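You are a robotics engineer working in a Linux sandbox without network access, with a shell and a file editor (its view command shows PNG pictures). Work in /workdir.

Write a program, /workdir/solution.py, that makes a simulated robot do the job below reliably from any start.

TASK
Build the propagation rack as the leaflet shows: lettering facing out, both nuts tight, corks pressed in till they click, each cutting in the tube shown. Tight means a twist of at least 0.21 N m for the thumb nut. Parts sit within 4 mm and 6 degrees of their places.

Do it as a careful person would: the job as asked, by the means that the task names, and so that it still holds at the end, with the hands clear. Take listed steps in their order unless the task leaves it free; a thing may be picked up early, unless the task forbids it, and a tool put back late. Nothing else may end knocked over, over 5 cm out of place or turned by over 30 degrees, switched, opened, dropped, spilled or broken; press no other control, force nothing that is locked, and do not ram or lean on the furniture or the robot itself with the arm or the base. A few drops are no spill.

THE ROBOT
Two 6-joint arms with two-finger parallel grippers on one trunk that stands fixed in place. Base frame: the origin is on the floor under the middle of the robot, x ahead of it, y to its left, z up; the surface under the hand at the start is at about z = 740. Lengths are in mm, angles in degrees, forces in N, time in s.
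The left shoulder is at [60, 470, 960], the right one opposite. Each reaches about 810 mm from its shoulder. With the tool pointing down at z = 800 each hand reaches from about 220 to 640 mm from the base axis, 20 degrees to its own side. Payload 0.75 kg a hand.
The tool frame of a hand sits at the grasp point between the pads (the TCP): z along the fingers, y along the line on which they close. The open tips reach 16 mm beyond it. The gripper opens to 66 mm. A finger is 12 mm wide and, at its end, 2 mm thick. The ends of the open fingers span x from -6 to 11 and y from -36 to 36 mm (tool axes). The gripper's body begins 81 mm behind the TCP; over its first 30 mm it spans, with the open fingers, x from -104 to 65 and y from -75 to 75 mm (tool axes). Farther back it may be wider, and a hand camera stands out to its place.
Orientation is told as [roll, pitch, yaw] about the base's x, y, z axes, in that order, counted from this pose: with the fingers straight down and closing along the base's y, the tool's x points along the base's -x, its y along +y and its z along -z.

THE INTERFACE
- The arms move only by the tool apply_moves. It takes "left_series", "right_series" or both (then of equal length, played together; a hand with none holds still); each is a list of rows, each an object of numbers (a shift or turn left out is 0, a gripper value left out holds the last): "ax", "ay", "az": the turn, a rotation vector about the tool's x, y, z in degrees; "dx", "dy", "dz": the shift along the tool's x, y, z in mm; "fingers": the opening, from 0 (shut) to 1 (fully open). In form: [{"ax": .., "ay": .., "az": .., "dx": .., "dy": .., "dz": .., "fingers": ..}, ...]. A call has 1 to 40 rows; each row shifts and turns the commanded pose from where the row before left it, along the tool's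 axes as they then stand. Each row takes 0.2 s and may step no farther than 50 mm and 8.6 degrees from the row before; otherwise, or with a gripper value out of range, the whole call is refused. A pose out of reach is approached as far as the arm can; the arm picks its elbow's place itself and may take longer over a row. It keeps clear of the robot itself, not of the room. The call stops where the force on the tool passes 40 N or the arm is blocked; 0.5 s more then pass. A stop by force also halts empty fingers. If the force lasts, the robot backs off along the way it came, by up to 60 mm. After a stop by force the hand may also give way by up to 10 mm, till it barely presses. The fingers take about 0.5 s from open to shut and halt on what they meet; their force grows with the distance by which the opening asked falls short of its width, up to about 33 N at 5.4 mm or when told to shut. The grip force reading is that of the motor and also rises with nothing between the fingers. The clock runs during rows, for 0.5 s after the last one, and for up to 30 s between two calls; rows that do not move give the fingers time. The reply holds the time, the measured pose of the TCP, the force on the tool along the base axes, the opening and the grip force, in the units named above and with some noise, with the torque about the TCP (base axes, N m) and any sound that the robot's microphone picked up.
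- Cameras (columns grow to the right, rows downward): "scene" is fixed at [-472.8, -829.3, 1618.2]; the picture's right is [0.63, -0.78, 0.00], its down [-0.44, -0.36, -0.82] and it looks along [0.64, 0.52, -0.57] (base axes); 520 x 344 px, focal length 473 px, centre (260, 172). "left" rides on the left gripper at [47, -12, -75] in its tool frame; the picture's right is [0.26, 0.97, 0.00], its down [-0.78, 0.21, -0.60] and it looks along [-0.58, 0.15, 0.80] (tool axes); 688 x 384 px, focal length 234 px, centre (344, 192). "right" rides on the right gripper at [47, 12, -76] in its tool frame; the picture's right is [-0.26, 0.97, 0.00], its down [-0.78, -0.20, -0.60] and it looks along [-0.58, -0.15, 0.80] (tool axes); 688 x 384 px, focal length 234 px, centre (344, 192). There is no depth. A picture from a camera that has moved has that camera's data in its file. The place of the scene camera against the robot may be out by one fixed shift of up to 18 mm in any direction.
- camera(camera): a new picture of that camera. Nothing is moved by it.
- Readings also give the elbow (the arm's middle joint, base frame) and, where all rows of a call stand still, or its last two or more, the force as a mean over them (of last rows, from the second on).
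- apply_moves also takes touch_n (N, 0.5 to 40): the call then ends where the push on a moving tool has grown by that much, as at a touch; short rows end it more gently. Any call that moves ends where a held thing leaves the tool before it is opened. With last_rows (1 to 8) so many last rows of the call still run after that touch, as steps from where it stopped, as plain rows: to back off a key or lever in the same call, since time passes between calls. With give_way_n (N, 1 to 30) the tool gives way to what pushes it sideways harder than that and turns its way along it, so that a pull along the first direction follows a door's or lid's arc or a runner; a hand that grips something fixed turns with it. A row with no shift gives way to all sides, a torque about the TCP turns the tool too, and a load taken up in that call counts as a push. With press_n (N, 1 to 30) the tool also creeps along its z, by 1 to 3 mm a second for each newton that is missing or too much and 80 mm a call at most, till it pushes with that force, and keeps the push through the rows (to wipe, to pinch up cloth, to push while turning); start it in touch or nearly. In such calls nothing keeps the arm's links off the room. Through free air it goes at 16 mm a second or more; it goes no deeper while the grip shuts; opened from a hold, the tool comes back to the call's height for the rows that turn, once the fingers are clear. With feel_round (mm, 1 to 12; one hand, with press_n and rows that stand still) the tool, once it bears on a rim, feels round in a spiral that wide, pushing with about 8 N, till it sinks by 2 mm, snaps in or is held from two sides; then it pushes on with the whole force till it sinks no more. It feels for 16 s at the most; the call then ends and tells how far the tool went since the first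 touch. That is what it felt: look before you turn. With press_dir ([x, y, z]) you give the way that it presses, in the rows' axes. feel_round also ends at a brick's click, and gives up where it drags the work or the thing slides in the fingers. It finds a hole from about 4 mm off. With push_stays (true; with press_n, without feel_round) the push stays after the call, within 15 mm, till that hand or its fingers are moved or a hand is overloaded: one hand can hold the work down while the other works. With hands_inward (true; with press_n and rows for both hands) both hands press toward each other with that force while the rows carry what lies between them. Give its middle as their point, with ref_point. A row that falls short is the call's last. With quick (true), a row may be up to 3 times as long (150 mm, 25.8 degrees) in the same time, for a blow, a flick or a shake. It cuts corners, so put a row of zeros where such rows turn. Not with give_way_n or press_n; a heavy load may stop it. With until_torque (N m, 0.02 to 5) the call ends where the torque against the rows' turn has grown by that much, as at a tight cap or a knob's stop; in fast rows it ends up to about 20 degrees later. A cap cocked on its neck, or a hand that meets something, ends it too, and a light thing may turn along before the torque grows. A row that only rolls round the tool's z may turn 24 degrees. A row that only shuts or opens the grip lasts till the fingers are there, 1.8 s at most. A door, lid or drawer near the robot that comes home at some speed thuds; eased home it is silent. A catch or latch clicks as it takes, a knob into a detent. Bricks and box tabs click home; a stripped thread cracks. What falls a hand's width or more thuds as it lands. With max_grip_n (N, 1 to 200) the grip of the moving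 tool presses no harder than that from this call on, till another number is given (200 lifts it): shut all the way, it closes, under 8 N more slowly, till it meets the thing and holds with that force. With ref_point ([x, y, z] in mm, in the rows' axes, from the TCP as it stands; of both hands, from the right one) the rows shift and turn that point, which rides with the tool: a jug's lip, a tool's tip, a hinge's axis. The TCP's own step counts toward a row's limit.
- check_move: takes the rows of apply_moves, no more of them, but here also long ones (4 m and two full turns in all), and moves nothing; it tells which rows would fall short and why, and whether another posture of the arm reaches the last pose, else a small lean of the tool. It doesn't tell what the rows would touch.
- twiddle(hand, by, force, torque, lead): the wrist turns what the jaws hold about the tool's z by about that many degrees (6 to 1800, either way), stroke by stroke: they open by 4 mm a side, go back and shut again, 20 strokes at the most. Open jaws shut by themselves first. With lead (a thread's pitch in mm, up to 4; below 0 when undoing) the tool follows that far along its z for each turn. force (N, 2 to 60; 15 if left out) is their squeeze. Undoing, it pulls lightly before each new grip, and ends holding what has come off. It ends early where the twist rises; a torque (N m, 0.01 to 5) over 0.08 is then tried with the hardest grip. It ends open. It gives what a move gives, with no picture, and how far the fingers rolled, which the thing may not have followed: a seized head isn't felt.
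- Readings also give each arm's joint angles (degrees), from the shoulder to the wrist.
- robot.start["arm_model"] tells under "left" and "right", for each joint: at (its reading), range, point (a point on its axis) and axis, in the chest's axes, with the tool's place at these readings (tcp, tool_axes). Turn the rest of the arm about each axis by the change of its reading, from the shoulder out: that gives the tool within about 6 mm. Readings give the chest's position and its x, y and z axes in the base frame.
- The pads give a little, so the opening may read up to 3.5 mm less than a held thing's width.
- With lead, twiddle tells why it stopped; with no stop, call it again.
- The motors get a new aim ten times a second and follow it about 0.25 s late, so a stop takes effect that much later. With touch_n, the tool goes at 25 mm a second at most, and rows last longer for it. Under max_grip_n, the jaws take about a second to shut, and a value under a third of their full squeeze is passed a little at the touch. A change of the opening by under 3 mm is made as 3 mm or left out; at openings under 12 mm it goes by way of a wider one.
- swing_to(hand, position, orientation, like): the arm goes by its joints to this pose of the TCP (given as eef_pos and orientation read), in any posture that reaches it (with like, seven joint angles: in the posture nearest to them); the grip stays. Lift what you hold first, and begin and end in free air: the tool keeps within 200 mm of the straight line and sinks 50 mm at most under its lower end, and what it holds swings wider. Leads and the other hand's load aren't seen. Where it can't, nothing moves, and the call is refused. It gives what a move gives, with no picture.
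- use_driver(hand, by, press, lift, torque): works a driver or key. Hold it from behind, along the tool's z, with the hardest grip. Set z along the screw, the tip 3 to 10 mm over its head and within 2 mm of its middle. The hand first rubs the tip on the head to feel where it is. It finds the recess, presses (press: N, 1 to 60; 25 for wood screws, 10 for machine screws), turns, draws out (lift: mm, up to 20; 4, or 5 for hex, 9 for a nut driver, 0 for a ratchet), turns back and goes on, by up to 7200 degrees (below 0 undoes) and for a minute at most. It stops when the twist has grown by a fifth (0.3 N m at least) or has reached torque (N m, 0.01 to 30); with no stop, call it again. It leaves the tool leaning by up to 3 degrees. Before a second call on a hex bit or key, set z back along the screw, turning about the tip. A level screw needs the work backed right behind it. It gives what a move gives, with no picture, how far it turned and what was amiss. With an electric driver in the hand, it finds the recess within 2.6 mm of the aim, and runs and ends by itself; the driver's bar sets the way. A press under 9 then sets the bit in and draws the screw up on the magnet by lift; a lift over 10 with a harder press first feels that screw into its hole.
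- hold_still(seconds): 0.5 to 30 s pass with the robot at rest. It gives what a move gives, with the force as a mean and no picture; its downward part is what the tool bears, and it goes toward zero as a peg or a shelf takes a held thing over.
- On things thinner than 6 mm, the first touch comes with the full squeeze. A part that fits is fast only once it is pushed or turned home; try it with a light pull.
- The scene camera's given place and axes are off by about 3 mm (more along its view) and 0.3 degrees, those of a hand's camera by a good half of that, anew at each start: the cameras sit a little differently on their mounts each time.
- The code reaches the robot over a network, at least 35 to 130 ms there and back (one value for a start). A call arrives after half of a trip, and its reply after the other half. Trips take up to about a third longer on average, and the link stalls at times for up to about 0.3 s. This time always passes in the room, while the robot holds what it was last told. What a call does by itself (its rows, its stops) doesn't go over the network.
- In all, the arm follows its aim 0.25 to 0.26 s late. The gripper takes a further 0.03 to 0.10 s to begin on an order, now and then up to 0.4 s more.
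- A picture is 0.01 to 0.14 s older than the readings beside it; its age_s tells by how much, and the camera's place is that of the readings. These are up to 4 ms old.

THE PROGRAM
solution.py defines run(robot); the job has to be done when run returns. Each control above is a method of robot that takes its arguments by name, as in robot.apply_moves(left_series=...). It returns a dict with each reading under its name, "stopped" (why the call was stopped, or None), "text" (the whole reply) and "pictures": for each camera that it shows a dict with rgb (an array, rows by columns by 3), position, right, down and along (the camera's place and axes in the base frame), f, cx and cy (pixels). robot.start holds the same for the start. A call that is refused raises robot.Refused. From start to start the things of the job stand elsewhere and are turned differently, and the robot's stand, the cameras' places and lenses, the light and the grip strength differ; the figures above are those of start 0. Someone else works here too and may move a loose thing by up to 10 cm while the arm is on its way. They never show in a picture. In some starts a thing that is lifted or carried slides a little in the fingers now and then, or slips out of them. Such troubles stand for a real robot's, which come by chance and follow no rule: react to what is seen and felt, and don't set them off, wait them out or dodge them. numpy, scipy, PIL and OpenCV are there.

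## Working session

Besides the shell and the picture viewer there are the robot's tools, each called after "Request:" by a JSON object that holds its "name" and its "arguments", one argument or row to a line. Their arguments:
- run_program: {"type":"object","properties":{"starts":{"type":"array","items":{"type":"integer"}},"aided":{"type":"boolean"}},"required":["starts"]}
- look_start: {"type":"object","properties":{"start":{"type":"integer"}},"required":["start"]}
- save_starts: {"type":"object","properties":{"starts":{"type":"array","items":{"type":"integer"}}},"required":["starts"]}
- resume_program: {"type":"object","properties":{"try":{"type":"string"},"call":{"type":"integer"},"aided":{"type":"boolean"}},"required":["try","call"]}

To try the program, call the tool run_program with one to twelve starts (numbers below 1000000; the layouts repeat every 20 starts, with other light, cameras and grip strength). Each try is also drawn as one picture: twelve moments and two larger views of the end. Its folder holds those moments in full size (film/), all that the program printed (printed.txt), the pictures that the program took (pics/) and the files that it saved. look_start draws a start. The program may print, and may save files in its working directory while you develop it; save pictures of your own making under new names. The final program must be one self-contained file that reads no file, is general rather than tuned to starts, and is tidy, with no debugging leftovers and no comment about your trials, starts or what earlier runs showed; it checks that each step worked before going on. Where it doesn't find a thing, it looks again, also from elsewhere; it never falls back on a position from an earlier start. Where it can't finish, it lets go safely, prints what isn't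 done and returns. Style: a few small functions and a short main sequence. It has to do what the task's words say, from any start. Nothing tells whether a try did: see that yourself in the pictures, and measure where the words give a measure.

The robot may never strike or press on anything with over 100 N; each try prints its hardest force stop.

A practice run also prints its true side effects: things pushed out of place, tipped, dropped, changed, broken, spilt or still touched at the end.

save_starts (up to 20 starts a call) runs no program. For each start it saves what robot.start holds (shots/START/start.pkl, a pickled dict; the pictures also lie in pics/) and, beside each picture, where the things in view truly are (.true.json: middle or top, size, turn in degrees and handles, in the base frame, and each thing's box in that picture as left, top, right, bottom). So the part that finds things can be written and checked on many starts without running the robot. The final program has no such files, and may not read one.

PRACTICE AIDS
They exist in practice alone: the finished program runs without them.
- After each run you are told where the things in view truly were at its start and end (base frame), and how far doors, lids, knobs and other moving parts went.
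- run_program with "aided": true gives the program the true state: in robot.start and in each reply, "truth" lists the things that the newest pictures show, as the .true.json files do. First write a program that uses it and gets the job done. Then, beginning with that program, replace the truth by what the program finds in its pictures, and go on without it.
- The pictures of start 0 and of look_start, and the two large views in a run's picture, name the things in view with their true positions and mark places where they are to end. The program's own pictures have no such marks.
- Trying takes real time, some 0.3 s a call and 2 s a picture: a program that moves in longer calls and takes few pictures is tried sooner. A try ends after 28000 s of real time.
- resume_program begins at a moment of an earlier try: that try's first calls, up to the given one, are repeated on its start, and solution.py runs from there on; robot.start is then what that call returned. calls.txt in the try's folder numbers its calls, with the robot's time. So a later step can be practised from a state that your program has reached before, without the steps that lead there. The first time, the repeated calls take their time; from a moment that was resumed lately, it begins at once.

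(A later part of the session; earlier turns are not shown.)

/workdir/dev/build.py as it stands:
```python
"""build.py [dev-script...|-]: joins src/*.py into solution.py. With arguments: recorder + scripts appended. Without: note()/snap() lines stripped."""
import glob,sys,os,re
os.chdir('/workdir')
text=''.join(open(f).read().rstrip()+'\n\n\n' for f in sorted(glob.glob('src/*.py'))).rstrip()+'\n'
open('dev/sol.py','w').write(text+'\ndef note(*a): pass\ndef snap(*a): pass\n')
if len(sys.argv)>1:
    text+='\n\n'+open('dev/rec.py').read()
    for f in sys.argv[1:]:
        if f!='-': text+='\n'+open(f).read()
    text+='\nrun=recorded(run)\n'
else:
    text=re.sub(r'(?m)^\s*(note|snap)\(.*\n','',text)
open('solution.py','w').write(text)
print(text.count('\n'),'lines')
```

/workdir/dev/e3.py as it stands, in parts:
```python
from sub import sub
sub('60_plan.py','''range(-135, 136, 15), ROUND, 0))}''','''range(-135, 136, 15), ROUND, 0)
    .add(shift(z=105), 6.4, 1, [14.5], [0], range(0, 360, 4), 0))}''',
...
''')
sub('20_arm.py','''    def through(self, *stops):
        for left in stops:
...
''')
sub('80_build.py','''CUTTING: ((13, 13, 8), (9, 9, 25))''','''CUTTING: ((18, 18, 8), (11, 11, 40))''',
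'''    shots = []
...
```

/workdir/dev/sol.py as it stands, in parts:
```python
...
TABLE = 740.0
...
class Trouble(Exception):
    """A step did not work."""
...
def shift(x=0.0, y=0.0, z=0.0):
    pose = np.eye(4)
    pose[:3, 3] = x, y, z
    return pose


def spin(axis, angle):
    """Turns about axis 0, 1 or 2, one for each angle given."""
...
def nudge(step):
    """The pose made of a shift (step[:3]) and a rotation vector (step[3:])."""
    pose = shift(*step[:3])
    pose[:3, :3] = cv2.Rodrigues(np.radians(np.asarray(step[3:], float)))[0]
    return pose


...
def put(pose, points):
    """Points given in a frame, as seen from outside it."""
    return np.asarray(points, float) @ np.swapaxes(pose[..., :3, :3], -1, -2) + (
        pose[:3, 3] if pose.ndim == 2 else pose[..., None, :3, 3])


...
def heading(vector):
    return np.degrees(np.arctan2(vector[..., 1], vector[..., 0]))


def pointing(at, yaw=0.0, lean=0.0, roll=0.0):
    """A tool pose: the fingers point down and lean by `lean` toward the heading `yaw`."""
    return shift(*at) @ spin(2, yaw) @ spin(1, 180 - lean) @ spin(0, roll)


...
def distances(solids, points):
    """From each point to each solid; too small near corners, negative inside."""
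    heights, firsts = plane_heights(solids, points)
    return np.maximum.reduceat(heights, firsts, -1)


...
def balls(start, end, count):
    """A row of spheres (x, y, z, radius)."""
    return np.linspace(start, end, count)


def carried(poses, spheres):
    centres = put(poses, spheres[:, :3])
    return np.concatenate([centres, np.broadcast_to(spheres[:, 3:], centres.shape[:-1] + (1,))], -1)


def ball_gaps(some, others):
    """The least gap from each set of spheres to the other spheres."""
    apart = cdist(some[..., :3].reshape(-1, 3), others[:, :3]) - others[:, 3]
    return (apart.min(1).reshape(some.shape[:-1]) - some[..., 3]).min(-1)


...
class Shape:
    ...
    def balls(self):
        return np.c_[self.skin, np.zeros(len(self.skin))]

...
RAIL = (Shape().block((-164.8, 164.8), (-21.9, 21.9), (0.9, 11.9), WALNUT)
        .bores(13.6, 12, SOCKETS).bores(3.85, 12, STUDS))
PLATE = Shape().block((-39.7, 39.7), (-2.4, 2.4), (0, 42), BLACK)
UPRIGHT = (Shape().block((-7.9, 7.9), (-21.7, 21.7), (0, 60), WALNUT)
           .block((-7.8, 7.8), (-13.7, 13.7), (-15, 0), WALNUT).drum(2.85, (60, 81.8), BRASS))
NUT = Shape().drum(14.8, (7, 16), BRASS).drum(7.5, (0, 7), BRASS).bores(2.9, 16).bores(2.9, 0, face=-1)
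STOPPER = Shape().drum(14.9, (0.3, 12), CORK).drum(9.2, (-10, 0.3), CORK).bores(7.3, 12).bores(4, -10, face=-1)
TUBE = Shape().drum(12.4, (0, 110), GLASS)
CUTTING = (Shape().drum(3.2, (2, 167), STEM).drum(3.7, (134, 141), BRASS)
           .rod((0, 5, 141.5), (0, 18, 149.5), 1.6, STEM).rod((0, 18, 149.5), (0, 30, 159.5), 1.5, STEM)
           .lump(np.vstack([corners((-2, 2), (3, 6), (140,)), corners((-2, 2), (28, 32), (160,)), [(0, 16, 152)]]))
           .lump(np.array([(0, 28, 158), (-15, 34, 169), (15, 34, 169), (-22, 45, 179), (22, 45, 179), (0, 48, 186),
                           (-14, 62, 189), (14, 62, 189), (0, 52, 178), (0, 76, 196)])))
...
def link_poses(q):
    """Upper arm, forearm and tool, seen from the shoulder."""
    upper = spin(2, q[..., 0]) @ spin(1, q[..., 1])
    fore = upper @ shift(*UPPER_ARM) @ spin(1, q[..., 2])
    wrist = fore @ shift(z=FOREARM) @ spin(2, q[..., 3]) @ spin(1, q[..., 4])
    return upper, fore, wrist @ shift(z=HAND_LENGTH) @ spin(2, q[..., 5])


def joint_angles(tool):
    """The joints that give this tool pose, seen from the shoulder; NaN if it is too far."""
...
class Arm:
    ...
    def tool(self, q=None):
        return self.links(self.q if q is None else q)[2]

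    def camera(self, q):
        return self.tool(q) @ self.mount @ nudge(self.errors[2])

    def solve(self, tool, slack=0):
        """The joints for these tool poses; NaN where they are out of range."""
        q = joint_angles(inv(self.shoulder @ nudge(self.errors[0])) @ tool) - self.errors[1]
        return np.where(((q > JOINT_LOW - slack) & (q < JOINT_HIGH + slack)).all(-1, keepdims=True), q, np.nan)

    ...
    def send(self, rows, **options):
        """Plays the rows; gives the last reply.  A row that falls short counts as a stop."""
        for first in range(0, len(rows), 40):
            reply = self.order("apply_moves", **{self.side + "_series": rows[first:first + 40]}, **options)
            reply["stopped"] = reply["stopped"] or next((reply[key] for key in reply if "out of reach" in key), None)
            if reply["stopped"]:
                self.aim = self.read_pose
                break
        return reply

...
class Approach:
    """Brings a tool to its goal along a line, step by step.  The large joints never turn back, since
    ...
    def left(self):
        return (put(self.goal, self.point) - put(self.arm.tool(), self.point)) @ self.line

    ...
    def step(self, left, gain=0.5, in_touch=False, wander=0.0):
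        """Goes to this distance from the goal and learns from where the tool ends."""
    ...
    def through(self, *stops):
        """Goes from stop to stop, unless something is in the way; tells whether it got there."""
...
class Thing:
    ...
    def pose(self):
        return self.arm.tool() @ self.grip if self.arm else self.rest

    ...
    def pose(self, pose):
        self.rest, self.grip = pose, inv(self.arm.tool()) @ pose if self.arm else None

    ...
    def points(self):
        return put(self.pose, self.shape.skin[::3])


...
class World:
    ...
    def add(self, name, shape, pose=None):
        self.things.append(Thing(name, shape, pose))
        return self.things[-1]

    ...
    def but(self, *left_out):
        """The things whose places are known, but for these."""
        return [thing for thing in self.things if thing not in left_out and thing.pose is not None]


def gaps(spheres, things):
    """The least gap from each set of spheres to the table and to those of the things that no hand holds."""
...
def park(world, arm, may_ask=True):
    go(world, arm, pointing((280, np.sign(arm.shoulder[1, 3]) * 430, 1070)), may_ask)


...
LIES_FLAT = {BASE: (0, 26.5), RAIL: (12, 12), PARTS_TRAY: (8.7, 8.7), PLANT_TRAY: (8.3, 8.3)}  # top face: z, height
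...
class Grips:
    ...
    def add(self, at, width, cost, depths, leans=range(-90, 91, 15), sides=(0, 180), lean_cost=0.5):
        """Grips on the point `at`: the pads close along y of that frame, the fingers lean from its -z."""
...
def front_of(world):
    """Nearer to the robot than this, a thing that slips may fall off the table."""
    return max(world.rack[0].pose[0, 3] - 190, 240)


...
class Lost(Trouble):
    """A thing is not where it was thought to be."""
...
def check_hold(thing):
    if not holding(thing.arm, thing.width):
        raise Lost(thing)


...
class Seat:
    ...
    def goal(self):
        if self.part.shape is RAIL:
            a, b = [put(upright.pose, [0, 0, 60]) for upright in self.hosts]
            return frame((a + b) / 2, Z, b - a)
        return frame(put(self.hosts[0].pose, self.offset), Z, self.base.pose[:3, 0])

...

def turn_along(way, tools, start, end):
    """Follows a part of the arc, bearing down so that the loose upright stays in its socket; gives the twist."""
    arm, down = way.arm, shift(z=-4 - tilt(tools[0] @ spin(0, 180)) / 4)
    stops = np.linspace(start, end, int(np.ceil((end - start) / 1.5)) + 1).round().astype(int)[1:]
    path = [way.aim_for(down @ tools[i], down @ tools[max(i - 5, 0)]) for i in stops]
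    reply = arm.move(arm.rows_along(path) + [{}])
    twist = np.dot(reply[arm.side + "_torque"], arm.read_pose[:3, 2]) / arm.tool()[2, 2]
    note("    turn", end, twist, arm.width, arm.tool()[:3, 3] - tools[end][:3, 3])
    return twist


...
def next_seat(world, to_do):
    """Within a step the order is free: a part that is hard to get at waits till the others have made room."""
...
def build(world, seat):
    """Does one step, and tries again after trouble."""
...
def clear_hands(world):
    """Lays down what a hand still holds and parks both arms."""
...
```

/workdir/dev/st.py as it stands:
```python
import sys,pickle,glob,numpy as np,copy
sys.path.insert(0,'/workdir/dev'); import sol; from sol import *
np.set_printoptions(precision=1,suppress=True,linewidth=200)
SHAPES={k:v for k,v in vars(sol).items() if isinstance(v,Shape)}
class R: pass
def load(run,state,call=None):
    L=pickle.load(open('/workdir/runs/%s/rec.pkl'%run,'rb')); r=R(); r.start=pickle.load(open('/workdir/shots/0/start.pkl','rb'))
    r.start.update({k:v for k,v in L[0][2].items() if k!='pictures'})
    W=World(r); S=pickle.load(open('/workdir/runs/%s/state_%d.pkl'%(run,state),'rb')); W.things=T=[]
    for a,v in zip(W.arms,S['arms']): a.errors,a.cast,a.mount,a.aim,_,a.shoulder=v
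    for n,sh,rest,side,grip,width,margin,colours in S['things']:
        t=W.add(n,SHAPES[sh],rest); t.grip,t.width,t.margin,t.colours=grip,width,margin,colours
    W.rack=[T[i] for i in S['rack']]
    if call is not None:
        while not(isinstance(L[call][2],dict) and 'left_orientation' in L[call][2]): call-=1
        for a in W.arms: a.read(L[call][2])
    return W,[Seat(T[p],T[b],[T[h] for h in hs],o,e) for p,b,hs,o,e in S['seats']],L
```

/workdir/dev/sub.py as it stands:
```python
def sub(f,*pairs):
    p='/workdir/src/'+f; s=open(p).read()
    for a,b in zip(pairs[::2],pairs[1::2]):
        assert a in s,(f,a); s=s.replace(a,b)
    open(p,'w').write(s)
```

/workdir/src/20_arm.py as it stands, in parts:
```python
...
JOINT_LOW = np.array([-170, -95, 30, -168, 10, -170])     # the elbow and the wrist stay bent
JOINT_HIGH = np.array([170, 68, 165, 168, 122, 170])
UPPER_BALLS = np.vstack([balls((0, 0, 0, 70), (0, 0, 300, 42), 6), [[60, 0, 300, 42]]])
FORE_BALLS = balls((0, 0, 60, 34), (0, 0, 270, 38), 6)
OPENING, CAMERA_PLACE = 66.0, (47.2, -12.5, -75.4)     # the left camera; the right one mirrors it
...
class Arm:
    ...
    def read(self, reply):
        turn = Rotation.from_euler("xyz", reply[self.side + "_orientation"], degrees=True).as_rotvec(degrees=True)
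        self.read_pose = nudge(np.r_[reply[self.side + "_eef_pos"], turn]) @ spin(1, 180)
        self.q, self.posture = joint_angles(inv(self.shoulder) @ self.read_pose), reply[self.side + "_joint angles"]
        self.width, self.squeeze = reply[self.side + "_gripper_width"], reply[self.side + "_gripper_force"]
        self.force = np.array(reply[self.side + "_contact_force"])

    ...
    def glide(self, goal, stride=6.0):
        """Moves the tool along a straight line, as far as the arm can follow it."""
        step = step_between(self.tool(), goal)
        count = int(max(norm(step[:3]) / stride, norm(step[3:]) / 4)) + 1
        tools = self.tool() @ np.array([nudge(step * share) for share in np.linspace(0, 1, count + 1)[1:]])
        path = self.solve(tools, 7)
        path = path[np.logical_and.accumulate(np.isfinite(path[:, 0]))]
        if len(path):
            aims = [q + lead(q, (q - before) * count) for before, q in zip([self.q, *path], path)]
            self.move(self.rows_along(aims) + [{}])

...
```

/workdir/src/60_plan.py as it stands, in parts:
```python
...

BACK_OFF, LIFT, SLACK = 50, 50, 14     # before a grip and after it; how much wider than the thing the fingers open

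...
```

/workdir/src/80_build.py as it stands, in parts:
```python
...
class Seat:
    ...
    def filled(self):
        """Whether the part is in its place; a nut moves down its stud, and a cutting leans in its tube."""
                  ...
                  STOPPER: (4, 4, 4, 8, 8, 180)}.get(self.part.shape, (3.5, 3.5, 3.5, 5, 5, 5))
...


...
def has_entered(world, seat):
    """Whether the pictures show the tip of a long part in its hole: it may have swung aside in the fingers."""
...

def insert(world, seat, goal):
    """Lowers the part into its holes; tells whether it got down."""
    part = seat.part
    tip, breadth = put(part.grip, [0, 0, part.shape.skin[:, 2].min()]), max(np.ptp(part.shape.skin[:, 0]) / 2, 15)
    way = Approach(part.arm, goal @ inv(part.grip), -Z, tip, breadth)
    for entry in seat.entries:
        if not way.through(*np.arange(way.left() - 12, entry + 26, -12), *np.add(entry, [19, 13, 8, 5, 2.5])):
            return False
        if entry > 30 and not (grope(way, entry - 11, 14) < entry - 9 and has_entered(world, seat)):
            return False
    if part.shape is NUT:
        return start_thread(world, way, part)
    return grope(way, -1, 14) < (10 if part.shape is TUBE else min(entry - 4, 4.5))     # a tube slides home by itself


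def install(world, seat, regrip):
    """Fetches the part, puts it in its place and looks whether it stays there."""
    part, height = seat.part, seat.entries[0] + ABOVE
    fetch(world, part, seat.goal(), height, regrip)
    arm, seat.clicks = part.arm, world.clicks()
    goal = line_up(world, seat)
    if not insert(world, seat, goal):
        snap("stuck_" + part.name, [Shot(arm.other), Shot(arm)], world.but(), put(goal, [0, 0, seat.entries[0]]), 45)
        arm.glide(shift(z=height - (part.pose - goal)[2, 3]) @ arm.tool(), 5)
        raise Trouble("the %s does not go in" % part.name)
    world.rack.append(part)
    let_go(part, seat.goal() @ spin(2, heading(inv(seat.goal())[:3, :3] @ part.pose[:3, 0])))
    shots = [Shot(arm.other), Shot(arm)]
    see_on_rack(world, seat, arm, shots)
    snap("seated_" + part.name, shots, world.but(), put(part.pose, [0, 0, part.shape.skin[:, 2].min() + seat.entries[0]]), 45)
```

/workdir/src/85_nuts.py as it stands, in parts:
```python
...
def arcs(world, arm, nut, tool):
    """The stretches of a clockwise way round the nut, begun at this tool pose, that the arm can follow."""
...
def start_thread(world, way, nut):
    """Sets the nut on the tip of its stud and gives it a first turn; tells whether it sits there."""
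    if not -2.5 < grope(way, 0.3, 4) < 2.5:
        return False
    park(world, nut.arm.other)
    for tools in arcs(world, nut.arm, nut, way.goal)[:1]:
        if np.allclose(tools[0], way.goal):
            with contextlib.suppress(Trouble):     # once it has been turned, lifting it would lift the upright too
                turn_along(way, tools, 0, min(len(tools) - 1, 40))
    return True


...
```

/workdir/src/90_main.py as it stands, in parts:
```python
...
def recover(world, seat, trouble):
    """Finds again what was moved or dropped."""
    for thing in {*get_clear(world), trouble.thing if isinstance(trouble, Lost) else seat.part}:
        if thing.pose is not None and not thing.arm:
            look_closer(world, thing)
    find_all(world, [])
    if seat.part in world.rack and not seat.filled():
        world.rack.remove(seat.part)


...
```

```bash
cd /workdir; sed -n 1,75p src/30_calib.py; cat dev/t_find.py | head -40; python3 - <<'EOF'
import pickle
s=pickle.load(open('shots/0/start.pkl','rb')); print(s['arm_model']['left']['range'], [k for k in s])
EOF
```

```text
# ---------------------------------------------------------------- pictures and calibration

def ramp(value, none, full):
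    return np.clip((value - none) / (full - none), 0, 1)


# How well a colour suits each material, from its redness, yellowness and lightness (all logarithms).
TONES = {
    GREY: lambda r, y, l: ramp(abs(r) + abs(y), .2, .1) * ramp(l, -.9, -.5),
    PINE: lambda r, y, l: ramp(r + y, .06, .14) * ramp(r - .45 * y, .1, .06) * ramp(r, 0, .03) * ramp(y, 1.1, .8),
    WALNUT: lambda r, y, l: ramp(r - .3 * y, .1, .16) * ramp(l, -.25, -.45) * ramp(y, .03, .12) * ramp(y, 1.3, 1),
    BRASS: lambda r, y, l: ramp(y - 2 * r, .1, .45) * ramp(r, .05, .13),
    CORK: lambda r, y, l: ramp(r - .22 * y + .11 * l, .06, .1) * ramp(y - .6 * r, -.02, .03) * ramp(l - r, -1.4, -1.1),
    STEM: lambda r, y, l: ramp(r - .07 * y, 0, -.07) * ramp(y, .15, .35),
    BLACK: lambda r, y, l: ramp(l, -.55, -.85) * ramp(abs(r) + abs(y), .8, .5),
    GLASS: lambda r, y, l: ramp(r, .15, .05) * ramp(l, -1.4, -.9),
    SHADE: lambda r, y, l: ramp(l, -.25, -.5) * ramp(abs(r) + abs(y), .3, .15),
    GREEN: lambda r, y, l: ramp(r - .3 * y, -.02, -.08) * ramp(y, .8, .6) * ramp(y, 0, .06) * ramp(l, -.3, -.6),
    PINK: lambda r, y, l: ramp(r, .08, .16) * ramp(y - .5 * r, .04, -.02) * ramp(y, -.2, -.1) * ramp(l, -.75, -.45),
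    WHITE: lambda r, y, l: ramp(abs(r) + abs(y), .25, .12) * ramp(l, -.7, -.4),
    PURPLE: lambda r, y, l: (ramp(r - .5 * y, .05, .14) * ramp(r, 0, .06) * ramp(y, .3, .15)
                             * ramp(l + 2 * y, -.3, -.55))}


class Shot:
    """A picture from a hand's camera, with the state of both arms when it was taken."""

    def __init__(self, arm):
        arm.order("hold_still", seconds=0.5)
        picture = arm.robot.camera(camera=arm.side)["pictures"][arm.side]
        self.arm, self.rgb = arm, np.asarray(picture["rgb"], np.uint8)
        self.f, self.centre = picture["f"], np.array([picture["cx"], picture["cy"]]) - 0.5
        self.size, self.maps = np.array(self.rgb.shape[1::-1]), {}
        self.q, self.hands = arm.q, {hand: (hand.q, hand.width) for hand in (arm, arm.other)}
        self.locate()
        grid = np.stack(np.meshgrid(np.arange(4, self.size[0], 8), np.arange(4, self.size[1], 8)), -1) - 0.5
        far = put(self.pose, 600 * self.rays(grid.reshape(-1, 2)))
        self.covered = hidden(self.blockers, self.eye, far, 1.0).reshape(grid.shape[:2]).astype(np.float32)
        free = self.free()[::4, ::4]
        self.white = np.percentile(self.rgb[::4, ::4][free | ~free.any()].mean(1), 85)

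    @property
    def eye(self):
        return self.pose[:3, 3]

    def level(self, tone, colours):
        red, green, blue = np.moveaxis(np.log(colours / self.arm.cast + np.float32(8)), -1, 0)
        return TONES[tone](red - green, green - blue, (red + green + blue) / 3 - float(np.log(self.white + 8)))

    def layers(self, tone):
        """Two maps in bytes: where this tone is seen, and where anything is."""
        if tone not in self.maps:
            level = self.level(tone, cv2.blur(self.rgb, (2, 2)))
            self.maps = {tone: np.uint8(255 * self.free()[..., None] * np.dstack([level, np.ones_like(level)]))}
        return self.maps[tone]

    def locate(self):
        self.pose = self.arm.camera(self.q)
        self.blockers = [solid for arm, (q, width) in self.hands.items()
                         for solid in placed(hand_solids(width), arm.tool(q))]

    def pixels(self, points):
        seen = (points - self.eye) @ self.pose[:3, :3]
        return seen[..., :2] / np.maximum(seen[..., 2:], 1e-3) * self.f + self.centre

    def colours(self, points):
        columns, rows = self.pixels(points).round().astype(int).clip(0, self.size - 1).T
        return self.rgb[rows, columns]

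    def inside(self, pixels, margin=3):
        return ((pixels > margin) & (pixels < self.size - 1 - margin)).all(-1)

    def rays(self, pixels):
        """Directions in the camera's own axes."""
        return unit(np.concatenate([(pixels - self.centre) / self.f, np.ones_like(pixels[..., :1])], -1))
from off import *
LOG=[]
def log(*a): LOG.append(a)
sol.note=log
NAMES={'base':'rack base','rail':'rack rail','plate':'name plate','upright':'rack upright','nut':'thumb nut','cork':'bored cork','tube':'rooting tube'}
def world_of(arms):
    W=World.__new__(World); W.arms=arms; W.things=[Thing('platform',PLATFORM,shift())]; W.rack=[]
    for name,shape,n in(('rail',RAIL,1),('base',BASE,1),('ltray',PARTS_TRAY,1),('rtray',PLANT_TRAY,1),('plate',PLATE,1),('upright',UPRIGHT,2),('nut',NUT,2),('tube',TUBE,4),('cork',STOPPER,4)):
        for _ in range(n): W.add(name,shape)
    for n in LEAVES: W.add(n,CUTTING)
    return W
def middle(t): return put(t.pose,(t.shape.skin.min(0)+t.shape.skin.max(0))/2)
if __name__=='__main__':
  for s in map(int,sys.argv[1:]):
    arms,shots,truth=gauged(s); shots=shots[:24]; LOG=[]; t0=time.process_time()
    W=world_of(arms); L=pickle.load(open(survey(s)+'/leaf.pkl','rb')); W.add('leaflet',LEAFLET,pickle.load(open(survey(s)+'/gauge.pkl','rb'))@L)
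    find_missing(W,shots)
    print('START',s,'cpu',round(time.process_time()-t0),'missing',[t.name for t in missing(W)])
    for t in W.but():
        c=[x for x in truth if x['name']==NAMES.get(t.name,t.name)]
        if c:
            x=min(c,key=lambda x:norm(middle(t)-x['centre'])); d=norm(middle(t)-x['centre']); dt=tilt(t.pose)-x['tilt']
            if (d>(2.5 if t.shape is not CUTTING else 6)+3*(s in(16,17)) or abs(dt)>3) and not(t.name=='cork' and d>40 and tilt(t.pose)<2): print('   OFF',t.name,middle(t).round(0),'d',round(d,1),'tilt',round(tilt(t.pose)),round(x['tilt']))
    for a in LOG:
        if a[0]=='fit':
            _,name,p,ti,m,seen,al=a; th=[t for t in W.things if t.name==name][0]; mg=m-ENOUGH[th.shape]
            used=any(t.shape is th.shape and norm(put(t.pose,t.shape.skin.mean(0))-p)<.01 for t in W.but())
            if (used and mg<.15 and name!='tube') or (not used and mg>0 and th.shape not in LIES_FLAT and th.shape is not CUTTING): print('  ','weak ' if used else 'false',name,p.round(0),'tilt',round(ti),'mg',round(mg,2),'seen',round(seen),np.sort(al)[::-1][:3])
        elif a[0]=='leaves':
            i,j=linear_sum_assignment(-a[1]); M=a[1][:,j]; (np.diag(M).min()<.4) and print('   leaves',np.diag(M),(M-2*np.diag(np.diag(M))).max(1))
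        
    pickle.dump([(t.name,t.pose) for t in W.things],open(survey(s)+'/found.pkl','wb'))
[[-175.0, 175.0], [-104.0, 70.0], [0.0, 0.0], [2.0, 178.0], [-175.0, 175.0], [-105.0, 126.0], [-175.0, 175.0]] ['stopped', 'text', 'time', 'left_eef_pos', 'left_orientation', 'left_contact_force', 'left_torque', 'left_gripper_width', 'left_gripper_force', 'left_joint angles', 'left_elbow', 'right_eef_pos', 'right_orientation', 'right_contact_force', 'right_torque', 'right_gripper_width', 'right_gripper_force', 'right_joint angles', 'right_elbow', 'chest position', 'chest axes', 'pictures', 'arm_model']
```

```bash
cd /workdir/dev; cat > dry.py <<'EOF'
"""dry.py SEED0 SEED1 [p_move p_slip]: kinematic dry runs with mock perception."""
from st import *
import time,traceback,re,os
STATES={}
for f in sorted(glob.glob('/workdir/runs/04[014]_start*/state_1.pkl')+glob.glob('/workdir/runs/039_start*/state_1.pkl')+glob.glob('/workdir/runs/036_start*/state_1.pkl')):
    run=f.split('/')[-2]; STATES.setdefault(int(run.split('start')[1])%20,[]).append(run)
sol.lead=lambda q,way:np.zeros(6)
LOW,HIGH=np.array([-175,-104,2,-175,-105,-175]),np.array([175,70,178,175,126,175])
class Refused(Exception): pass
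def stack(): return '<'.join(f.name for f in traceback.extract_stack()[::-1] if 'sol.py' in f.filename and f.name not in('order','send','move','build','run','install','step','ease_to','through'))[:60]
def local(name):
    f=sys._getframe()
    while f:
        if name in f.f_locals and 'sol.py' in f.f_code.co_filename: return f.f_locals[name]
        f=f.f_back
class Mock:
    Refused=Refused
    def __init__(s,W):
        s.W=W; s.pose={a.side:a.read_pose.copy() for a in W.arms}; s.width={'left':66.,'right':66.}; s.sq={'left':0,'right':0}; s.heard=None; s.calls=0
    def reply(s,**k):
        r=dict(stopped=None,heard=s.heard,**k); s.heard=None; s.calls+=1
        for side,p in s.pose.items():
            r.update({side+'_eef_pos':p[:3,3],side+'_orientation':Rotation.from_matrix((p@spin(1,180))[:3,:3]).as_euler('xyz',degrees=True),side+'_joint angles':[0]*7,
              side+'_gripper_width':s.width[side],side+'_gripper_force':s.sq[side],side+'_contact_force':[0,0,0],side+'_torque':[0,0,0]})
        return r
    def hold_still(s,seconds): return s.reply()
    def swing_to(s,hand,position,orientation,like):
        p=shift(*position); p[:3,:3]=Rotation.from_euler('xyz',orientation,degrees=True).as_matrix(); p=p@spin(1,180)
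        d=norm(p[:3,3]-s.pose[hand][:3,3])
        if d>25: warn('swing %.0f'%d)
        s.check(s.W.arms[hand=='right'],[p]); s.pose[hand]=p; return s.reply()
    def check(s,arm,poses):
        q=joint_angles(inv(arm.shoulder)@np.array(poses))
        if not((q>LOW)&(q<HIGH)).all(): warn('limit'); return 'limit'
        if abs(np.diff(np.vstack([arm.q,q]),axis=0)).max()>60: warn('jump')
        body=arm.body(q,s.width[arm.side],load=False); o=arm.other
        g=ball_gaps(body,o.body(o.q,load=False)).min()
        if g<14 and not re.match('.*take',stack()) : warn('arms %.0f'%g)
        elif g<5: warn('hands %.0f'%g)
        me=local('thing') or local('part') or local('nut') or local('cork') or local('cutting')
        for t in s.W.but():
            if t.arm: continue
            g=gaps(body,[t]).min()
            if g<(-2.5 if t is not me else -4.5) and not('push' in stack() or 'turn_along' in stack() and g>-9): warn('hand-%s %.0f'%(t.name,g)); break
        if arm.held and 'travel' in stack():
            g=gaps(carried(arm.tool(q)@arm.held.grip,arm.held.shape.balls()),s.W.but()).min()
            if g<0: warn('load %.0f'%g)
            m=put(arm.tool(q)@arm.held.grip,arm.held.shape.skin.mean(0)[None])[:,0]
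            if m[:,0].min()<front_of(s.W)-45 and arm.held.name not in EDGE: EDGE.append(arm.held.name); warn('edge %.0f'%(m[:,0].min()-front_of(s.W)))
    def apply_moves(s,left_series=None,right_series=None,**k):
        side='left' if left_series else 'right'; arm=s.W.arms[side=='right']; poses=[]; p=s.pose[side]
        for row in left_series or right_series:
            st=np.array([row.get(x,0) for x in('dx','dy','dz','ax','ay','az')])
            if not np.isfinite(st).all() or norm(st[:3])>50 or norm(st[3:])>8.6: warn('refused'); raise Refused('row')
            p=p@nudge(st); poses.append(p)
            if 'fingers' in row:
                s.width[side],s.sq[side]=row['fingers']*66,0
                if row['fingers']==0:
                    h=local('hold'); s.width[side],s.sq[side]=(h.width if h else 30)-1,10
        bad=s.check(arm,poses)
        if bad: return s.reply(**{'out of reach':bad})
        s.pose[side]=p; return s.reply()
class MShot:
    def __init__(s,arm): s.arm=arm; s.eye=arm.camera(arm.q)[:3,3]
sol.Shot=MShot
def warn(x):
    x='%s@%s'%(x,stack()); key=re.sub(r' -?\d+','',x)
    if key not in SEEN: SEEN.add(key); OUT.append(x)
def jog(t,sp): t.pose=t.pose@nudge(G.normal(0,1,6)*sp)
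LYING=[]
def rests(shape):
    return {NUT:[shift(),spin(0,180),spin(0,65)],STOPPER:[shift(),spin(0,180),spin(0,115)],UPRIGHT:[spin(1,90),spin(0,90),spin(1,90)],PLATE:[spin(0,90),spin(0,-90)],RAIL:[shift()],
            CUTTING:[spin(0,90)@spin(2,a) for a in(0,75,105,-75)],TUBE:[]}[shape]
def scatter(W,t,centre,reach,keep=False):
    R=[spin(2,0)@shift(*-t.pose[:3,3])@t.pose] if keep else rests(t.shape)
    for _ in range(200 if R else 0):
        p=spin(2,G.uniform(-25,25) if keep or t.shape is RAIL else G.uniform(0,360))@R[G.integers(len(R))]
        if t.shape is RAIL and not keep: p=p@spin(2,90)
        pts=put(p,t.shape.skin); p=shift(*(centre[:2]+G.uniform(-reach,reach,2)*.7-pts.mean(0)[:2]),-pts[:,2].min())@p
        for z in(TABLE,TABLE+9):
            pp=shift(z=z+.3)@p; b=carried(pp,t.shape.balls()); o=W.but(t)
            if gaps(b,o)>=0 and gaps(carried(shift(z=8)@pp,t.shape.balls()),o)>6 and b[:,0].min()>front_of(W)-30 and b[:,0].max()<680:
                if z==TABLE or any(distances(x.shape.solids,put(inv(x.pose),pts.mean(0)*[1,1,0]+pp[:3,3]*[1,1,0]-p[:3,3]*[1,1,0]*0+[0,0,z-2])[None]).min()<0 for x in o if x.shape in LIES_FLAT) or gaps(carried(shift(z=-3)@pp,t.shape.balls()),o)<0 : return pp
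def confirm(world,t,shots):
    if not t.arm and t not in MOVED and G.random()<PM and t.shape is not TUBE:
        MOVED.append(t); p=scatter(world,t,t.points().mean(0),100,t.shape in(NUT,STOPPER,RAIL))
        if p is not None: t.pose=p; OUT.append('(moved %s)'%t.name); raise Lost(t)
    if not t.arm: t.pose=shift(*G.normal(0,1,2))@t.pose
sol.confirm=confirm
def see_in_hand(world,t,shots,plays=()):
    check_hold(t)
    if getattr(t,'seen',None) is not t.grip:
        pads=t.arm.tool()@shift(2,0,8); big=G.random()<PS*2
        t.pose=pads@nudge(G.normal(0,1,6)*[1.2,.5,1.2,.3,10 if big else 1.5,.3])@inv(pads)@t.pose; t.seen=t.grip
        if big: OUT.append('(slid %s)'%t.name)
    return [1]*(len(plays)+1)
sol.see_in_hand=see_in_hand; sol.evidence=lambda *a:1; sol.has_entered=lambda *a:True
def see_on_rack(world,seat,arm,shots,fast=False):
    if not fast: seat.part.pose=seat.goal()@spin(2,heading(inv(seat.goal())[:3,:3]@seat.part.pose[:3,0]))
    if seat.part.shape is CUTTING: seat.part.pose=seat.part.pose@shift(z=118)@spin(0,-G.uniform(2,6))@spin(1,G.normal(0,3))@spin(2,G.normal(0,8))@shift(z=-118)
sol.see_on_rack=see_on_rack; sol.look_closer=lambda *a:None; sol.find_all=lambda *a:None
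def grope(way,depth,patience): way.step(max(depth-1,0)); return max(depth-1,0)
sol.grope=grope
def stroke(way,tools,twists,free):
    twists.append(turn_along(way,tools,0,len(tools)-1)); return len(twists)>1
sol.stroke=stroke
def push(self,force,until): self.arm.clicks+=1
Approach.push=push
real_go=sol.go
def go(world,arm,tool,may_ask=True):
    real_go(world,arm,tool,may_ask); t=arm.held
    if t and t.shape is not TUBE and t not in SLIPPED and G.random()<PS:
        p=scatter(world,t,t.points().mean(0)*[1,1,1]+[-40,0,0],110)
        if p is not None:
            SLIPPED.append(t); t.arm=arm.held=None; t.rest=p; world.robot.sq[arm.side]=0; OUT.append('(slip %s %s)'%(t.name,t.points().mean(0).round())); raise Lost(t)
sol.go=go
def note(*a):
    if a[0]=='TROUBLE' and not isinstance(a[2],Lost): OUT.append('!%s: %s %s'%(a[1],a[2],a[3]))
    if VERB: print(*a)
sol.note=note; sol.traceback=traceback; VERB=os.environ.get('V')
def dry(seed):
    global G,OUT,SEEN,MOVED,SLIPPED,EDGE,W
    G=np.random.default_rng(seed); sol.RANDOM=np.random.default_rng(seed); OUT,SEEN,MOVED,SLIPPED,EDGE=[],set(),[],[],[]
    runs=STATES[sorted(STATES)[seed%len(STATES)]]; run=runs[G.integers(len(runs))]
    W,todo,L=load(run,1,0); t0=time.process_time()
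    for a,sg in zip(W.arms,(1,-1)): a.q=a.solve(pointing((280,sg*430,1070))); a.aim=a.read_pose=a.shoulder@link_poses(a.q)[2]; a.width=66
    W.robot=M=Mock(W)
    for a in W.arms: a.robot=M
    ok='ok'
    try:
        while todo:
            seat=next_seat(W,todo); VERB and print('STEP',seat.part.name); build(W,seat); todo.remove(seat)
        clear_hands(W)
    except Exception as e: ok='FAIL %s (%s)'%(e,seat.part.name)
    out=[]
    for x in OUT:
        if out and out[-1][0]==x: out[-1][1]+=1
        else: out.append([x,1])
    print(seed,run,'%.0fs'%(time.process_time()-t0),ok,'|','; '.join(x+(' x%d'%n if n>1 else '') for x,n in out),flush=True)
if __name__=='__main__':
    PM,PS=map(float,(sys.argv[3:]+[0,0])[:2])
    for seed in range(int(sys.argv[1]),int(sys.argv[2])): dry(seed)
EOF
export OMP_NUM_THREADS=1 OPENBLAS_NUM_THREADS=1; python3 -c "
from dry import STATES; print({k:len(v) for k,v in sorted(STATES.items())})"; timeout 500 python3 dry.py 0 3
```

```text
{0: 3, 1: 2, 2: 3, 3: 2, 4: 3, 5: 3, 6: 1, 7: 1, 8: 3, 9: 2, 10: 1, 11: 4, 12: 1, 13: 2, 14: 5, 15: 3, 16: 3, 17: 2, 18: 1, 19: 3}
0 044_start500 130s ok | hand-rail -3@open_to<back_off<let_go; limit@glide<back_off<let_go; !thumb nut: the right arm was stopped: limit ; hand-rail -3@settle<get_clear<recover; !cork: the left arm cannot reach there 
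1 036_start201 102s ok | 
2 044_start502 105s ok | edge -65@travel<go<fetch; load -4@travel<go<line_up
```

```bash
cd /workdir/dev; cat > /tmp/e4.py <<'EOF'
from sub import sub
sub('20_arm.py',
'''JOINT_HIGH = np.array([170, 68, 165, 168, 122, 170])
''',
'''JOINT_HIGH = np.array([170, 68, 165, 168, 122, 170])
JOINT_SPARE = np.array([4.5, 2, 7, 6.5, 3.5, 4.5])     # from there to the joints' very ends
''',
'''        path = self.solve(tools, 7)
''',
'''        path = self.solve(tools, JOINT_SPARE)
''')
s=open('dry.py').read()
s=s.replace("""        for t in s.W.but():
            if t.arm: continue""","""        for t in s.W.but() if gaps(body,s.W.but()).min()<-2.5 else ():
            if t.arm: continue""")
s=s.replace("OUT.append('!%s: %s %s'%(a[1],a[2],a[3]))","OUT.append('!%s: %s [%s] %s'%(a[1],a[2],'<'.join(f.name for f in traceback.extract_tb(a[2].__traceback__)[::-1][1:5]),a[3]))")
s=s.replace("g<(-2.5 if t is not me else -4.5) and not('push' in stack() or 'turn_along' in stack() and g>-9)","g<(-2.5 if t is not me else -4.5) and not('push' in stack() or 'turn_along' in stack() or local('part') and local('part').shape is NUT and 'let_go' in stack() or 'tighten' in stack() and 'go<' not in stack())")
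open('dry.py','w').write(s)
EOF
PYTHONPATH=.:$PYTHONPATH python3 /tmp/e4.py; cd ..; python3 dev/build.py -; cd dev;  export OMP_NUM_THREADS=1 OPENBLAS_NUM_THREADS=1; python3 - <<'EOF'
import dry,cProfile,pstats
dry.PM=dry.PS=0
cProfile.run('dry.dry(3)','/tmp/prof'); pstats.Stats('/tmp/prof').sort_stats('cumtime').print_stats(22)
EOF
```

```text
2214 lines
3 041_start403 132s ok | 
Mon Dec 28 16:47:07 2026    /tmp/prof

         22016590 function calls (21966560 primitive calls) in 132.032 seconds

   Ordered by: cumulative time
   List reduced from 443 to 22 due to restriction <22>

   ncalls  tottime  percall  cumtime  percall filename:lineno(function)
        1    0.000    0.000  132.031  132.031 {built-in method builtins.exec}
        1    0.007    0.007  132.031  132.031 <string>:1(<module>)
        1    0.001    0.001  132.024  132.024 /workdir/dev/dry.py:121(dry)
       18    0.000    0.000  125.517    6.973 /workdir/dev/sol.py:2095(build)
       18    0.001    0.000  123.151    6.842 /workdir/dev/sol.py:1884(install)
     6047    0.150    0.000   93.699    0.015 /workdir/dev/sol.py:902(room_for)
      152    0.026    0.000   93.403    0.614 /workdir/dev/sol.py:914(route)
     5836    0.226    0.000   92.189    0.016 /workdir/dev/sol.py:919(clear)
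       18    0.003    0.000   87.958    4.887 /workdir/dev/sol.py:1823(line_up)
     7526   17.144    0.002   82.341    0.011 /workdir/dev/sol.py:888(gaps)
     2741    0.091    0.000   69.554    0.025 /workdir/dev/sol.py:927(legs)
174088/124066    0.086    0.000   69.232    0.001 {built-in method builtins.all}
       57    0.073    0.001   63.201    1.109 /workdir/dev/sol.py:969(view)
   860119   54.083    0.000   54.083    0.000 {method 'reduce' of 'numpy.ufunc' objects}
   344031    0.162    0.000   45.779    0.000 {method 'max' of 'numpy.ndarray' objects}
    10974    9.145    0.001   35.976    0.003 /workdir/dev/sol.py:154(ball_gaps)
       18    0.002    0.000   33.128    1.840 /workdir/dev/sol.py:1753(fetch)
       83    0.001    0.000   27.984    0.337 /workdir/dev/dry.py:110(go)
       83    0.004    0.000   27.984    0.337 /workdir/dev/sol.py:952(go)
      220    0.071    0.000   23.228    0.106 /workdir/dev/sol.py:935(near)
```

```bash
cd /workdir/dev; python3 - <<'EOF'
s=open('dry.py').read()
s=s.replace("sol.lead=lambda","""def gaps(spheres,things):
    c,r=np.ascontiguousarray(spheres[...,:3].reshape(-1,3).T),spheres[...,3].ravel(); gap=np.minimum(c[2]-TABLE-r,30); lo,hi=(c-r).min(1)-30,(c+r).max(1)+30
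    for t in things:
        if not t.arm:
            sh=t.shape
            if not hasattr(sh,'mid'): sh.mid=(sh.skin.min(0)+sh.skin.max(0))/2; sh.half=np.ptp(sh.skin,axis=0)/2
            P=t.pose; m=P[:3,:3]@sh.mid+P[:3,3]; h=abs(P[:3,:3])@sh.half
            if (m+h<lo).any() or (m-h>hi).any(): continue
            l=P[:3,:3].T@(c-P[:3,3:]); b=(abs(l-sh.mid[:,None])-sh.half[:,None]).max(0); near=np.flatnonzero(b-r<gap)
            if len(near): gap[near]=np.minimum(gap[near],np.maximum(distances(sh.solids,l[:,near].T).min(1),b[near])-r[near])
    return gap.reshape(spheres.shape[:-1]).min(-1)
def ball_gaps(some,others):
    c=some[...,:3].reshape(-1,3); d=others[:,:3].astype('f4')@(-2*c.T.astype('f4')); d+=(others[:,:3]**2).sum(1)[:,None].astype('f4'); d+=(c**2).sum(1).astype('f4')
    np.sqrt(np.maximum(d,0,out=d),out=d); d-=others[:,3:].astype('f4'); return (d.min(0).reshape(some.shape[:-1])-some[...,3]).min(-1)
sol.gaps,sol.ball_gaps=gaps,ball_gaps
sol.lead=lambda""",1)
open('dry.py','w').write(s)
EOF
export OMP_NUM_THREADS=1 OPENBLAS_NUM_THREADS=1; (timeout 560 python3 dry.py 0 20 > /tmp/d1.txt 2>&1 &); timeout 560 python3 dry.py 20 40 > /tmp/d2.txt 2>&1; cat /tmp/d1.txt /tmp/d2.txt
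```

```text
0 044_start500 24s ok | !cork: the left arm cannot reach there [__init__<insert<install<build] 
1 036_start201 20s ok | 
2 044_start502 24s ok | edge -65@travel<go<fetch; load -4@travel<go<line_up
3 041_start403 26s ok | 
4 044_start504 21s ok | load -1@travel<go<line_up
5 044_start505 30s ok | 
6 040_start306 26s ok | 
7 040_start307 29s ok | 
8 044_start508 23s ok | load -1@travel<go<line_up
9 040_start309 21s ok | 
10 040_start310 41s ok | load -3@travel<go<line_up
11 036_start211 22s ok | load -4@travel<go<line_up
12 040_start312 22s ok | 
13 041_start413 27s ok | 
14 036_start214 21s ok | hand-platform -3@rake<fetch
15 044_start515 25s ok | 
16 041_start416 21s ok | 
17 041_start417 22s ok | 
18 040_start318 26s ok | !thumb nut: the right arm finds no clear way [go<park<start_thread<insert] 
19 040_start319 19s ok | 
20 044_start500 30s ok | 
21 036_start201 20s ok | 
22 044_start502 21s ok | edge -77@travel<go<fetch; load -4@travel<go<line_up
23 040_start303 24s ok | 
24 041_start404 26s ok | !pink cutting: this grip does not bring the pink cutting to its place [install<build] ; load -1@travel<go<line_up
25 040_start305 30s ok | 
26 040_start306 27s ok | !white cutting: the left arm finds no clear way [go<take<fetch<install] 
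27 040_start307 28s ok | 
28 041_start408 31s ok | load -1@travel<go<line_up
29 044_start509 23s ok | 
30 040_start310 42s ok | load -3@travel<go<line_up
31 044_start511 21s ok | load -3@travel<go<line_up
32 040_start312 28s ok | 
33 041_start413 27s ok | 
34 036_start214 31s ok | hand-platform -3@rake<fetch
35 036_start215 24s ok | 
36 041_start416 22s ok | 
37 036_start217 18s ok | hand-platform -3@put_down<fetch; hand-platform -3@open_to<back_off<let_go<put_down<fetch
38 040_start318 28s ok | !tube: the right arm cannot reach there [aim_for<step<through<insert]  x4
39 044_start519 18s ok | 
```

```bash
cd /workdir/dev; cat > /tmp/e5.py <<'EOF'
from sub import sub
sub('85_nuts.py',
'''    park(world, nut.arm.other)
    for tools in arcs(world, nut.arm, nut, way.goal)[:1]:
        if np.allclose(tools[0], way.goal):
            with contextlib.suppress(Trouble):     # once it has been turned, lifting it would lift the upright too
                turn_along(way, tools, 0, min(len(tools) - 1, 40))
''',
'''    with contextlib.suppress(Trouble):     # it stays there: once turned, it would lift the upright with it
        park(world, nut.arm.other)
        for tools in arcs(world, nut.arm, nut, way.goal)[:1]:
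            if np.allclose(tools[0], way.goal):
                turn_along(way, tools, 0, min(len(tools) - 1, 40))
''')
sub('60_plan.py', 'BACK_OFF, LIFT, SLACK = 50, 50, 14', 'BACK_OFF, LIFT, SLACK = 50, 60, 14')
sub('80_build.py',
'''def insert(world, seat, goal):
    """Lowers the part into its holes; tells whether it got down."""
''',
'''def insert(world, seat, goal):
    """Lowers the part into its holes."""
''',
'''        if not way.through(*np.arange(way.left() - 12, entry + 26, -12), *np.add(entry, [19, 13, 8, 5, 2.5])):
            return False
        if entry > 30 and not (grope(way, entry - 11, 14) < entry - 9 and has_entered(world, seat)):
            return False
    if part.shape is NUT:
        return start_thread(world, way, part)
    return grope(way, -1, 14) < (10 if part.shape is TUBE else min(entry - 4, 4.5))     # a tube slides home by itself
''',
'''        if not way.through(*np.arange(way.left() - 12, entry + 26, -12), *np.add(entry, [19, 13, 8, 5, 2.5])):
            raise Trouble("something is in the way of the %s" % part.name)
        if entry > 30 and not (grope(way, entry - 11, 14) < entry - 9 and has_entered(world, seat)):
            raise Trouble("the %s misses its hole" % part.name)
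    if part.shape is NUT:
        start_thread(world, way, part)
    elif grope(way, -1, 14) > (10 if part.shape is TUBE else min(entry - 4, 4.5)):     # a tube slides home by itself
        raise Trouble("the %s does not go down" % part.name)
''',
'''    if not insert(world, seat, goal):
''',
'''    try:
        insert(world, seat, goal)
    except Trouble:
''',
'''        raise Trouble("the %s does not go in" % part.name)
''',
'''        raise
''')
sub('85_nuts.py',
'''gives it a first turn; tells whether it sits there."""''', '''gives it a first turn."""''',
'''        return False
    with contextlib''', '''        raise Trouble("the nut misses its stud")
    with contextlib''',
'''                turn_along(way, tools, 0, min(len(tools) - 1, 40))
    return True
''',
'''                turn_along(way, tools, 0, min(len(tools) - 1, 40))
''')
sub('90_main.py',
'''    if seat.part in world.rack and not seat.filled():
        world.rack.remove(seat.part)
''',
'''    if seat.part in world.rack:
        world.rack.remove(seat.part)
    if not seat.part.arm and seat.filled():
        world.rack.append(seat.part)
''')
EOF
PYTHONPATH=.:$PYTHONPATH python3 /tmp/e5.py; cd ..; python3 dev/build.py -; cd dev; export OMP_NUM_THREADS=1 OPENBLAS_NUM_THREADS=1; (timeout 560 python3 dry.py 100 120 .12 .04 > /tmp/d1.txt 2>&1 &); timeout 560 python3 dry.py 120 140 .12 .04 > /tmp/d2.txt 2>&1; cat /tmp/d1.txt /tmp/d2.txt | cut -c1-600
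```

```text
2218 lines
100 044_start500 26s ok | (moved upright); (moved thumb nut) x2; (slid white cutting)
101 036_start201 20s ok | (moved rail); (slip rail [354. -40. 746.]); (slid thumb nut); (moved thumb nut); (slid thumb nut); (moved cork) x2; (slid white cutting)
102 041_start402 26s FAIL no grip brings the green cutting to its place (green cutting) | (moved upright); edge -79@travel<go<fetch; (slid cork); (moved green cutting); !green cutting: no grip brings the green cutting to its place [fetch<install<build]  x13
103 041_start403 30s ok | (slid upright); (moved green cutting)
104 044_start504 25s ok | (moved upright); (moved cork) x2; (moved white cutting); (slid purple cutting)
105 036_start205 33s ok | (slip thumb nut [ 340. -143.  749.]); (slid cork); !cork: the left arm cannot reach there [__init__<insert<install<build] 
106 040_start306 27s ok | (moved upright); (moved purple cutting)
107 040_start307 42s ok | (moved upright); (moved green cutting); (moved purple cutting)
108 036_start208 27s ok | (slid name plate); (moved thumb nut); (slid thumb nut); (moved purple cutting)
109 044_start509 25s ok | (moved upright); (moved thumb nut); (slid tube); (slid cork); (moved green cutting)
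110 040_start310 42s ok | (moved cork); (moved purple cutting); !purple cutting: this grip does not bring the purple cutting to its place [install<build] ; (slid white cutting)
111 041_start411 24s ok | hand-platform -3@take<fetch; (moved cork); (slid pink cutting); !pink cutting: the right arm cannot reach there [__init__<insert<install<build] 
112 040_start312 21s ok | (moved purple cutting)
113 036_start213 24s ok | 
114 036_start214 20s ok | (slid upright); (moved upright); (slid thumb nut); !thumb nut: the left arm cannot reach there [__init__<put_down<fetch<install] ; (slid cork); hand-platform -3@rake<fetch
115 041_start415 26s ok | (moved upright); (slid rail); (moved pink cutting); (slip purple cutting [ 471. -183.  772.])
116 036_start216 15s FAIL no grip brings the thumb nut to its place (thumb nut) | (slip thumb nut [ 392. -321.  758.]); !thumb nut: no grip brings the thumb nut to its place [fetch<install<build]  x13
117 036_start217 20s ok | (moved upright); hand-parts tray -4@take<fetch; (moved rail); (slid pink cutting)
120 040_start300 30s ok | 
121 036_start201 20s ok | (moved thumb nut); (slid tube); (moved cork); (slid pink cutting)
122 044_start502 21s ok | edge -110@travel<go<fetch; (slid tube); (moved cork); (slid cork)
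123 040_start303 9s FAIL no grip brings the name plate to its place (name plate) | (moved name plate); !name plate: no grip brings the name plate to its place [fetch<install<build]  x13
124 044_start504 25s ok | (moved upright); (slid upright); (slip cork [419. -14. 759.]); (slid cork); hand-cork -7@insert; hand-cork -7@open_to<back_off<let_go; hand-cork -6@glide<back_off<let_go; (moved white cutting)
125 040_start305 27s ok | (moved rail)
126 040_start306 41s ok | (moved name plate); (moved upright); (moved thumb nut); (slid tube); arms 11@insert; arms 12@open_to<back_off<let_go; arms 7@glide<back_off<let_go; (moved pink cutting)
127 040_start307 31s ok | (slid tube); (moved cork); (slip cork [ 298. -144.  750.]); (moved white cutting); (moved purple cutting)
128 044_start508 36s ok | (slid tube); (moved cork) x2; (moved green cutting)
129 044_start509 27s ok | (moved upright); (moved rail); (moved thumb nut) x2; (slid cork)
130 040_start310 43s ok | (moved cork); (slip cork [312. -22. 759.])
131 041_start411 23s ok | hand-platform -3@take<fetch; (moved white cutting); edge -67@travel<go<line_up
132 040_start312 23s ok | (moved cork); (slid pink cutting)
133 041_start413 26s ok | (slid green cutting)
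134 041_start414 20s ok | (moved upright); (slid tube); (moved cork) x2; (slip white cutting [514. -26. 772.]); (moved white cutting); hand-platform -3@rake<fetch
135 041_start415 9s FAIL no grip brings the upright to its place (upright) | (moved upright); (slip upright [ 498. -221.  762.]); !upright: no grip brings the upright to its place [fetch<install<build]  x12
136 044_start516 8s FAIL no grip brings the name plate to its place (name plate) | (moved name plate); !name plate: no grip brings the name plate to its place [fetch<install<build]  x13
137 036_start217 9s FAIL no grip brings the upright to its place (upright) | (slip upright [ 561. -179.  762.]); !upright: no grip brings the upright to its place [fetch<install<build]  x13
138 040_start318 38s FAIL no grip brings the purple cutting to its place (purple cutting) | (moved upright); (slip rail [352. -61. 746.]); (moved rail); (slid thumb nut); (slid cork); (moved purple cutting); !purple cutting: no grip brings the purple cutting to its place [fetch<install<build]  x13
139 040_start319 33s FAIL no grip brings the green cutting to its place (green cutting) | (slid upright); !cork: the left arm cannot reach there [aim_for<step<through<insert] ; (slid cork); (moved green cutting); !green cutting: no grip brings the green cutting to its place [fetch<install<build]  x13
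```

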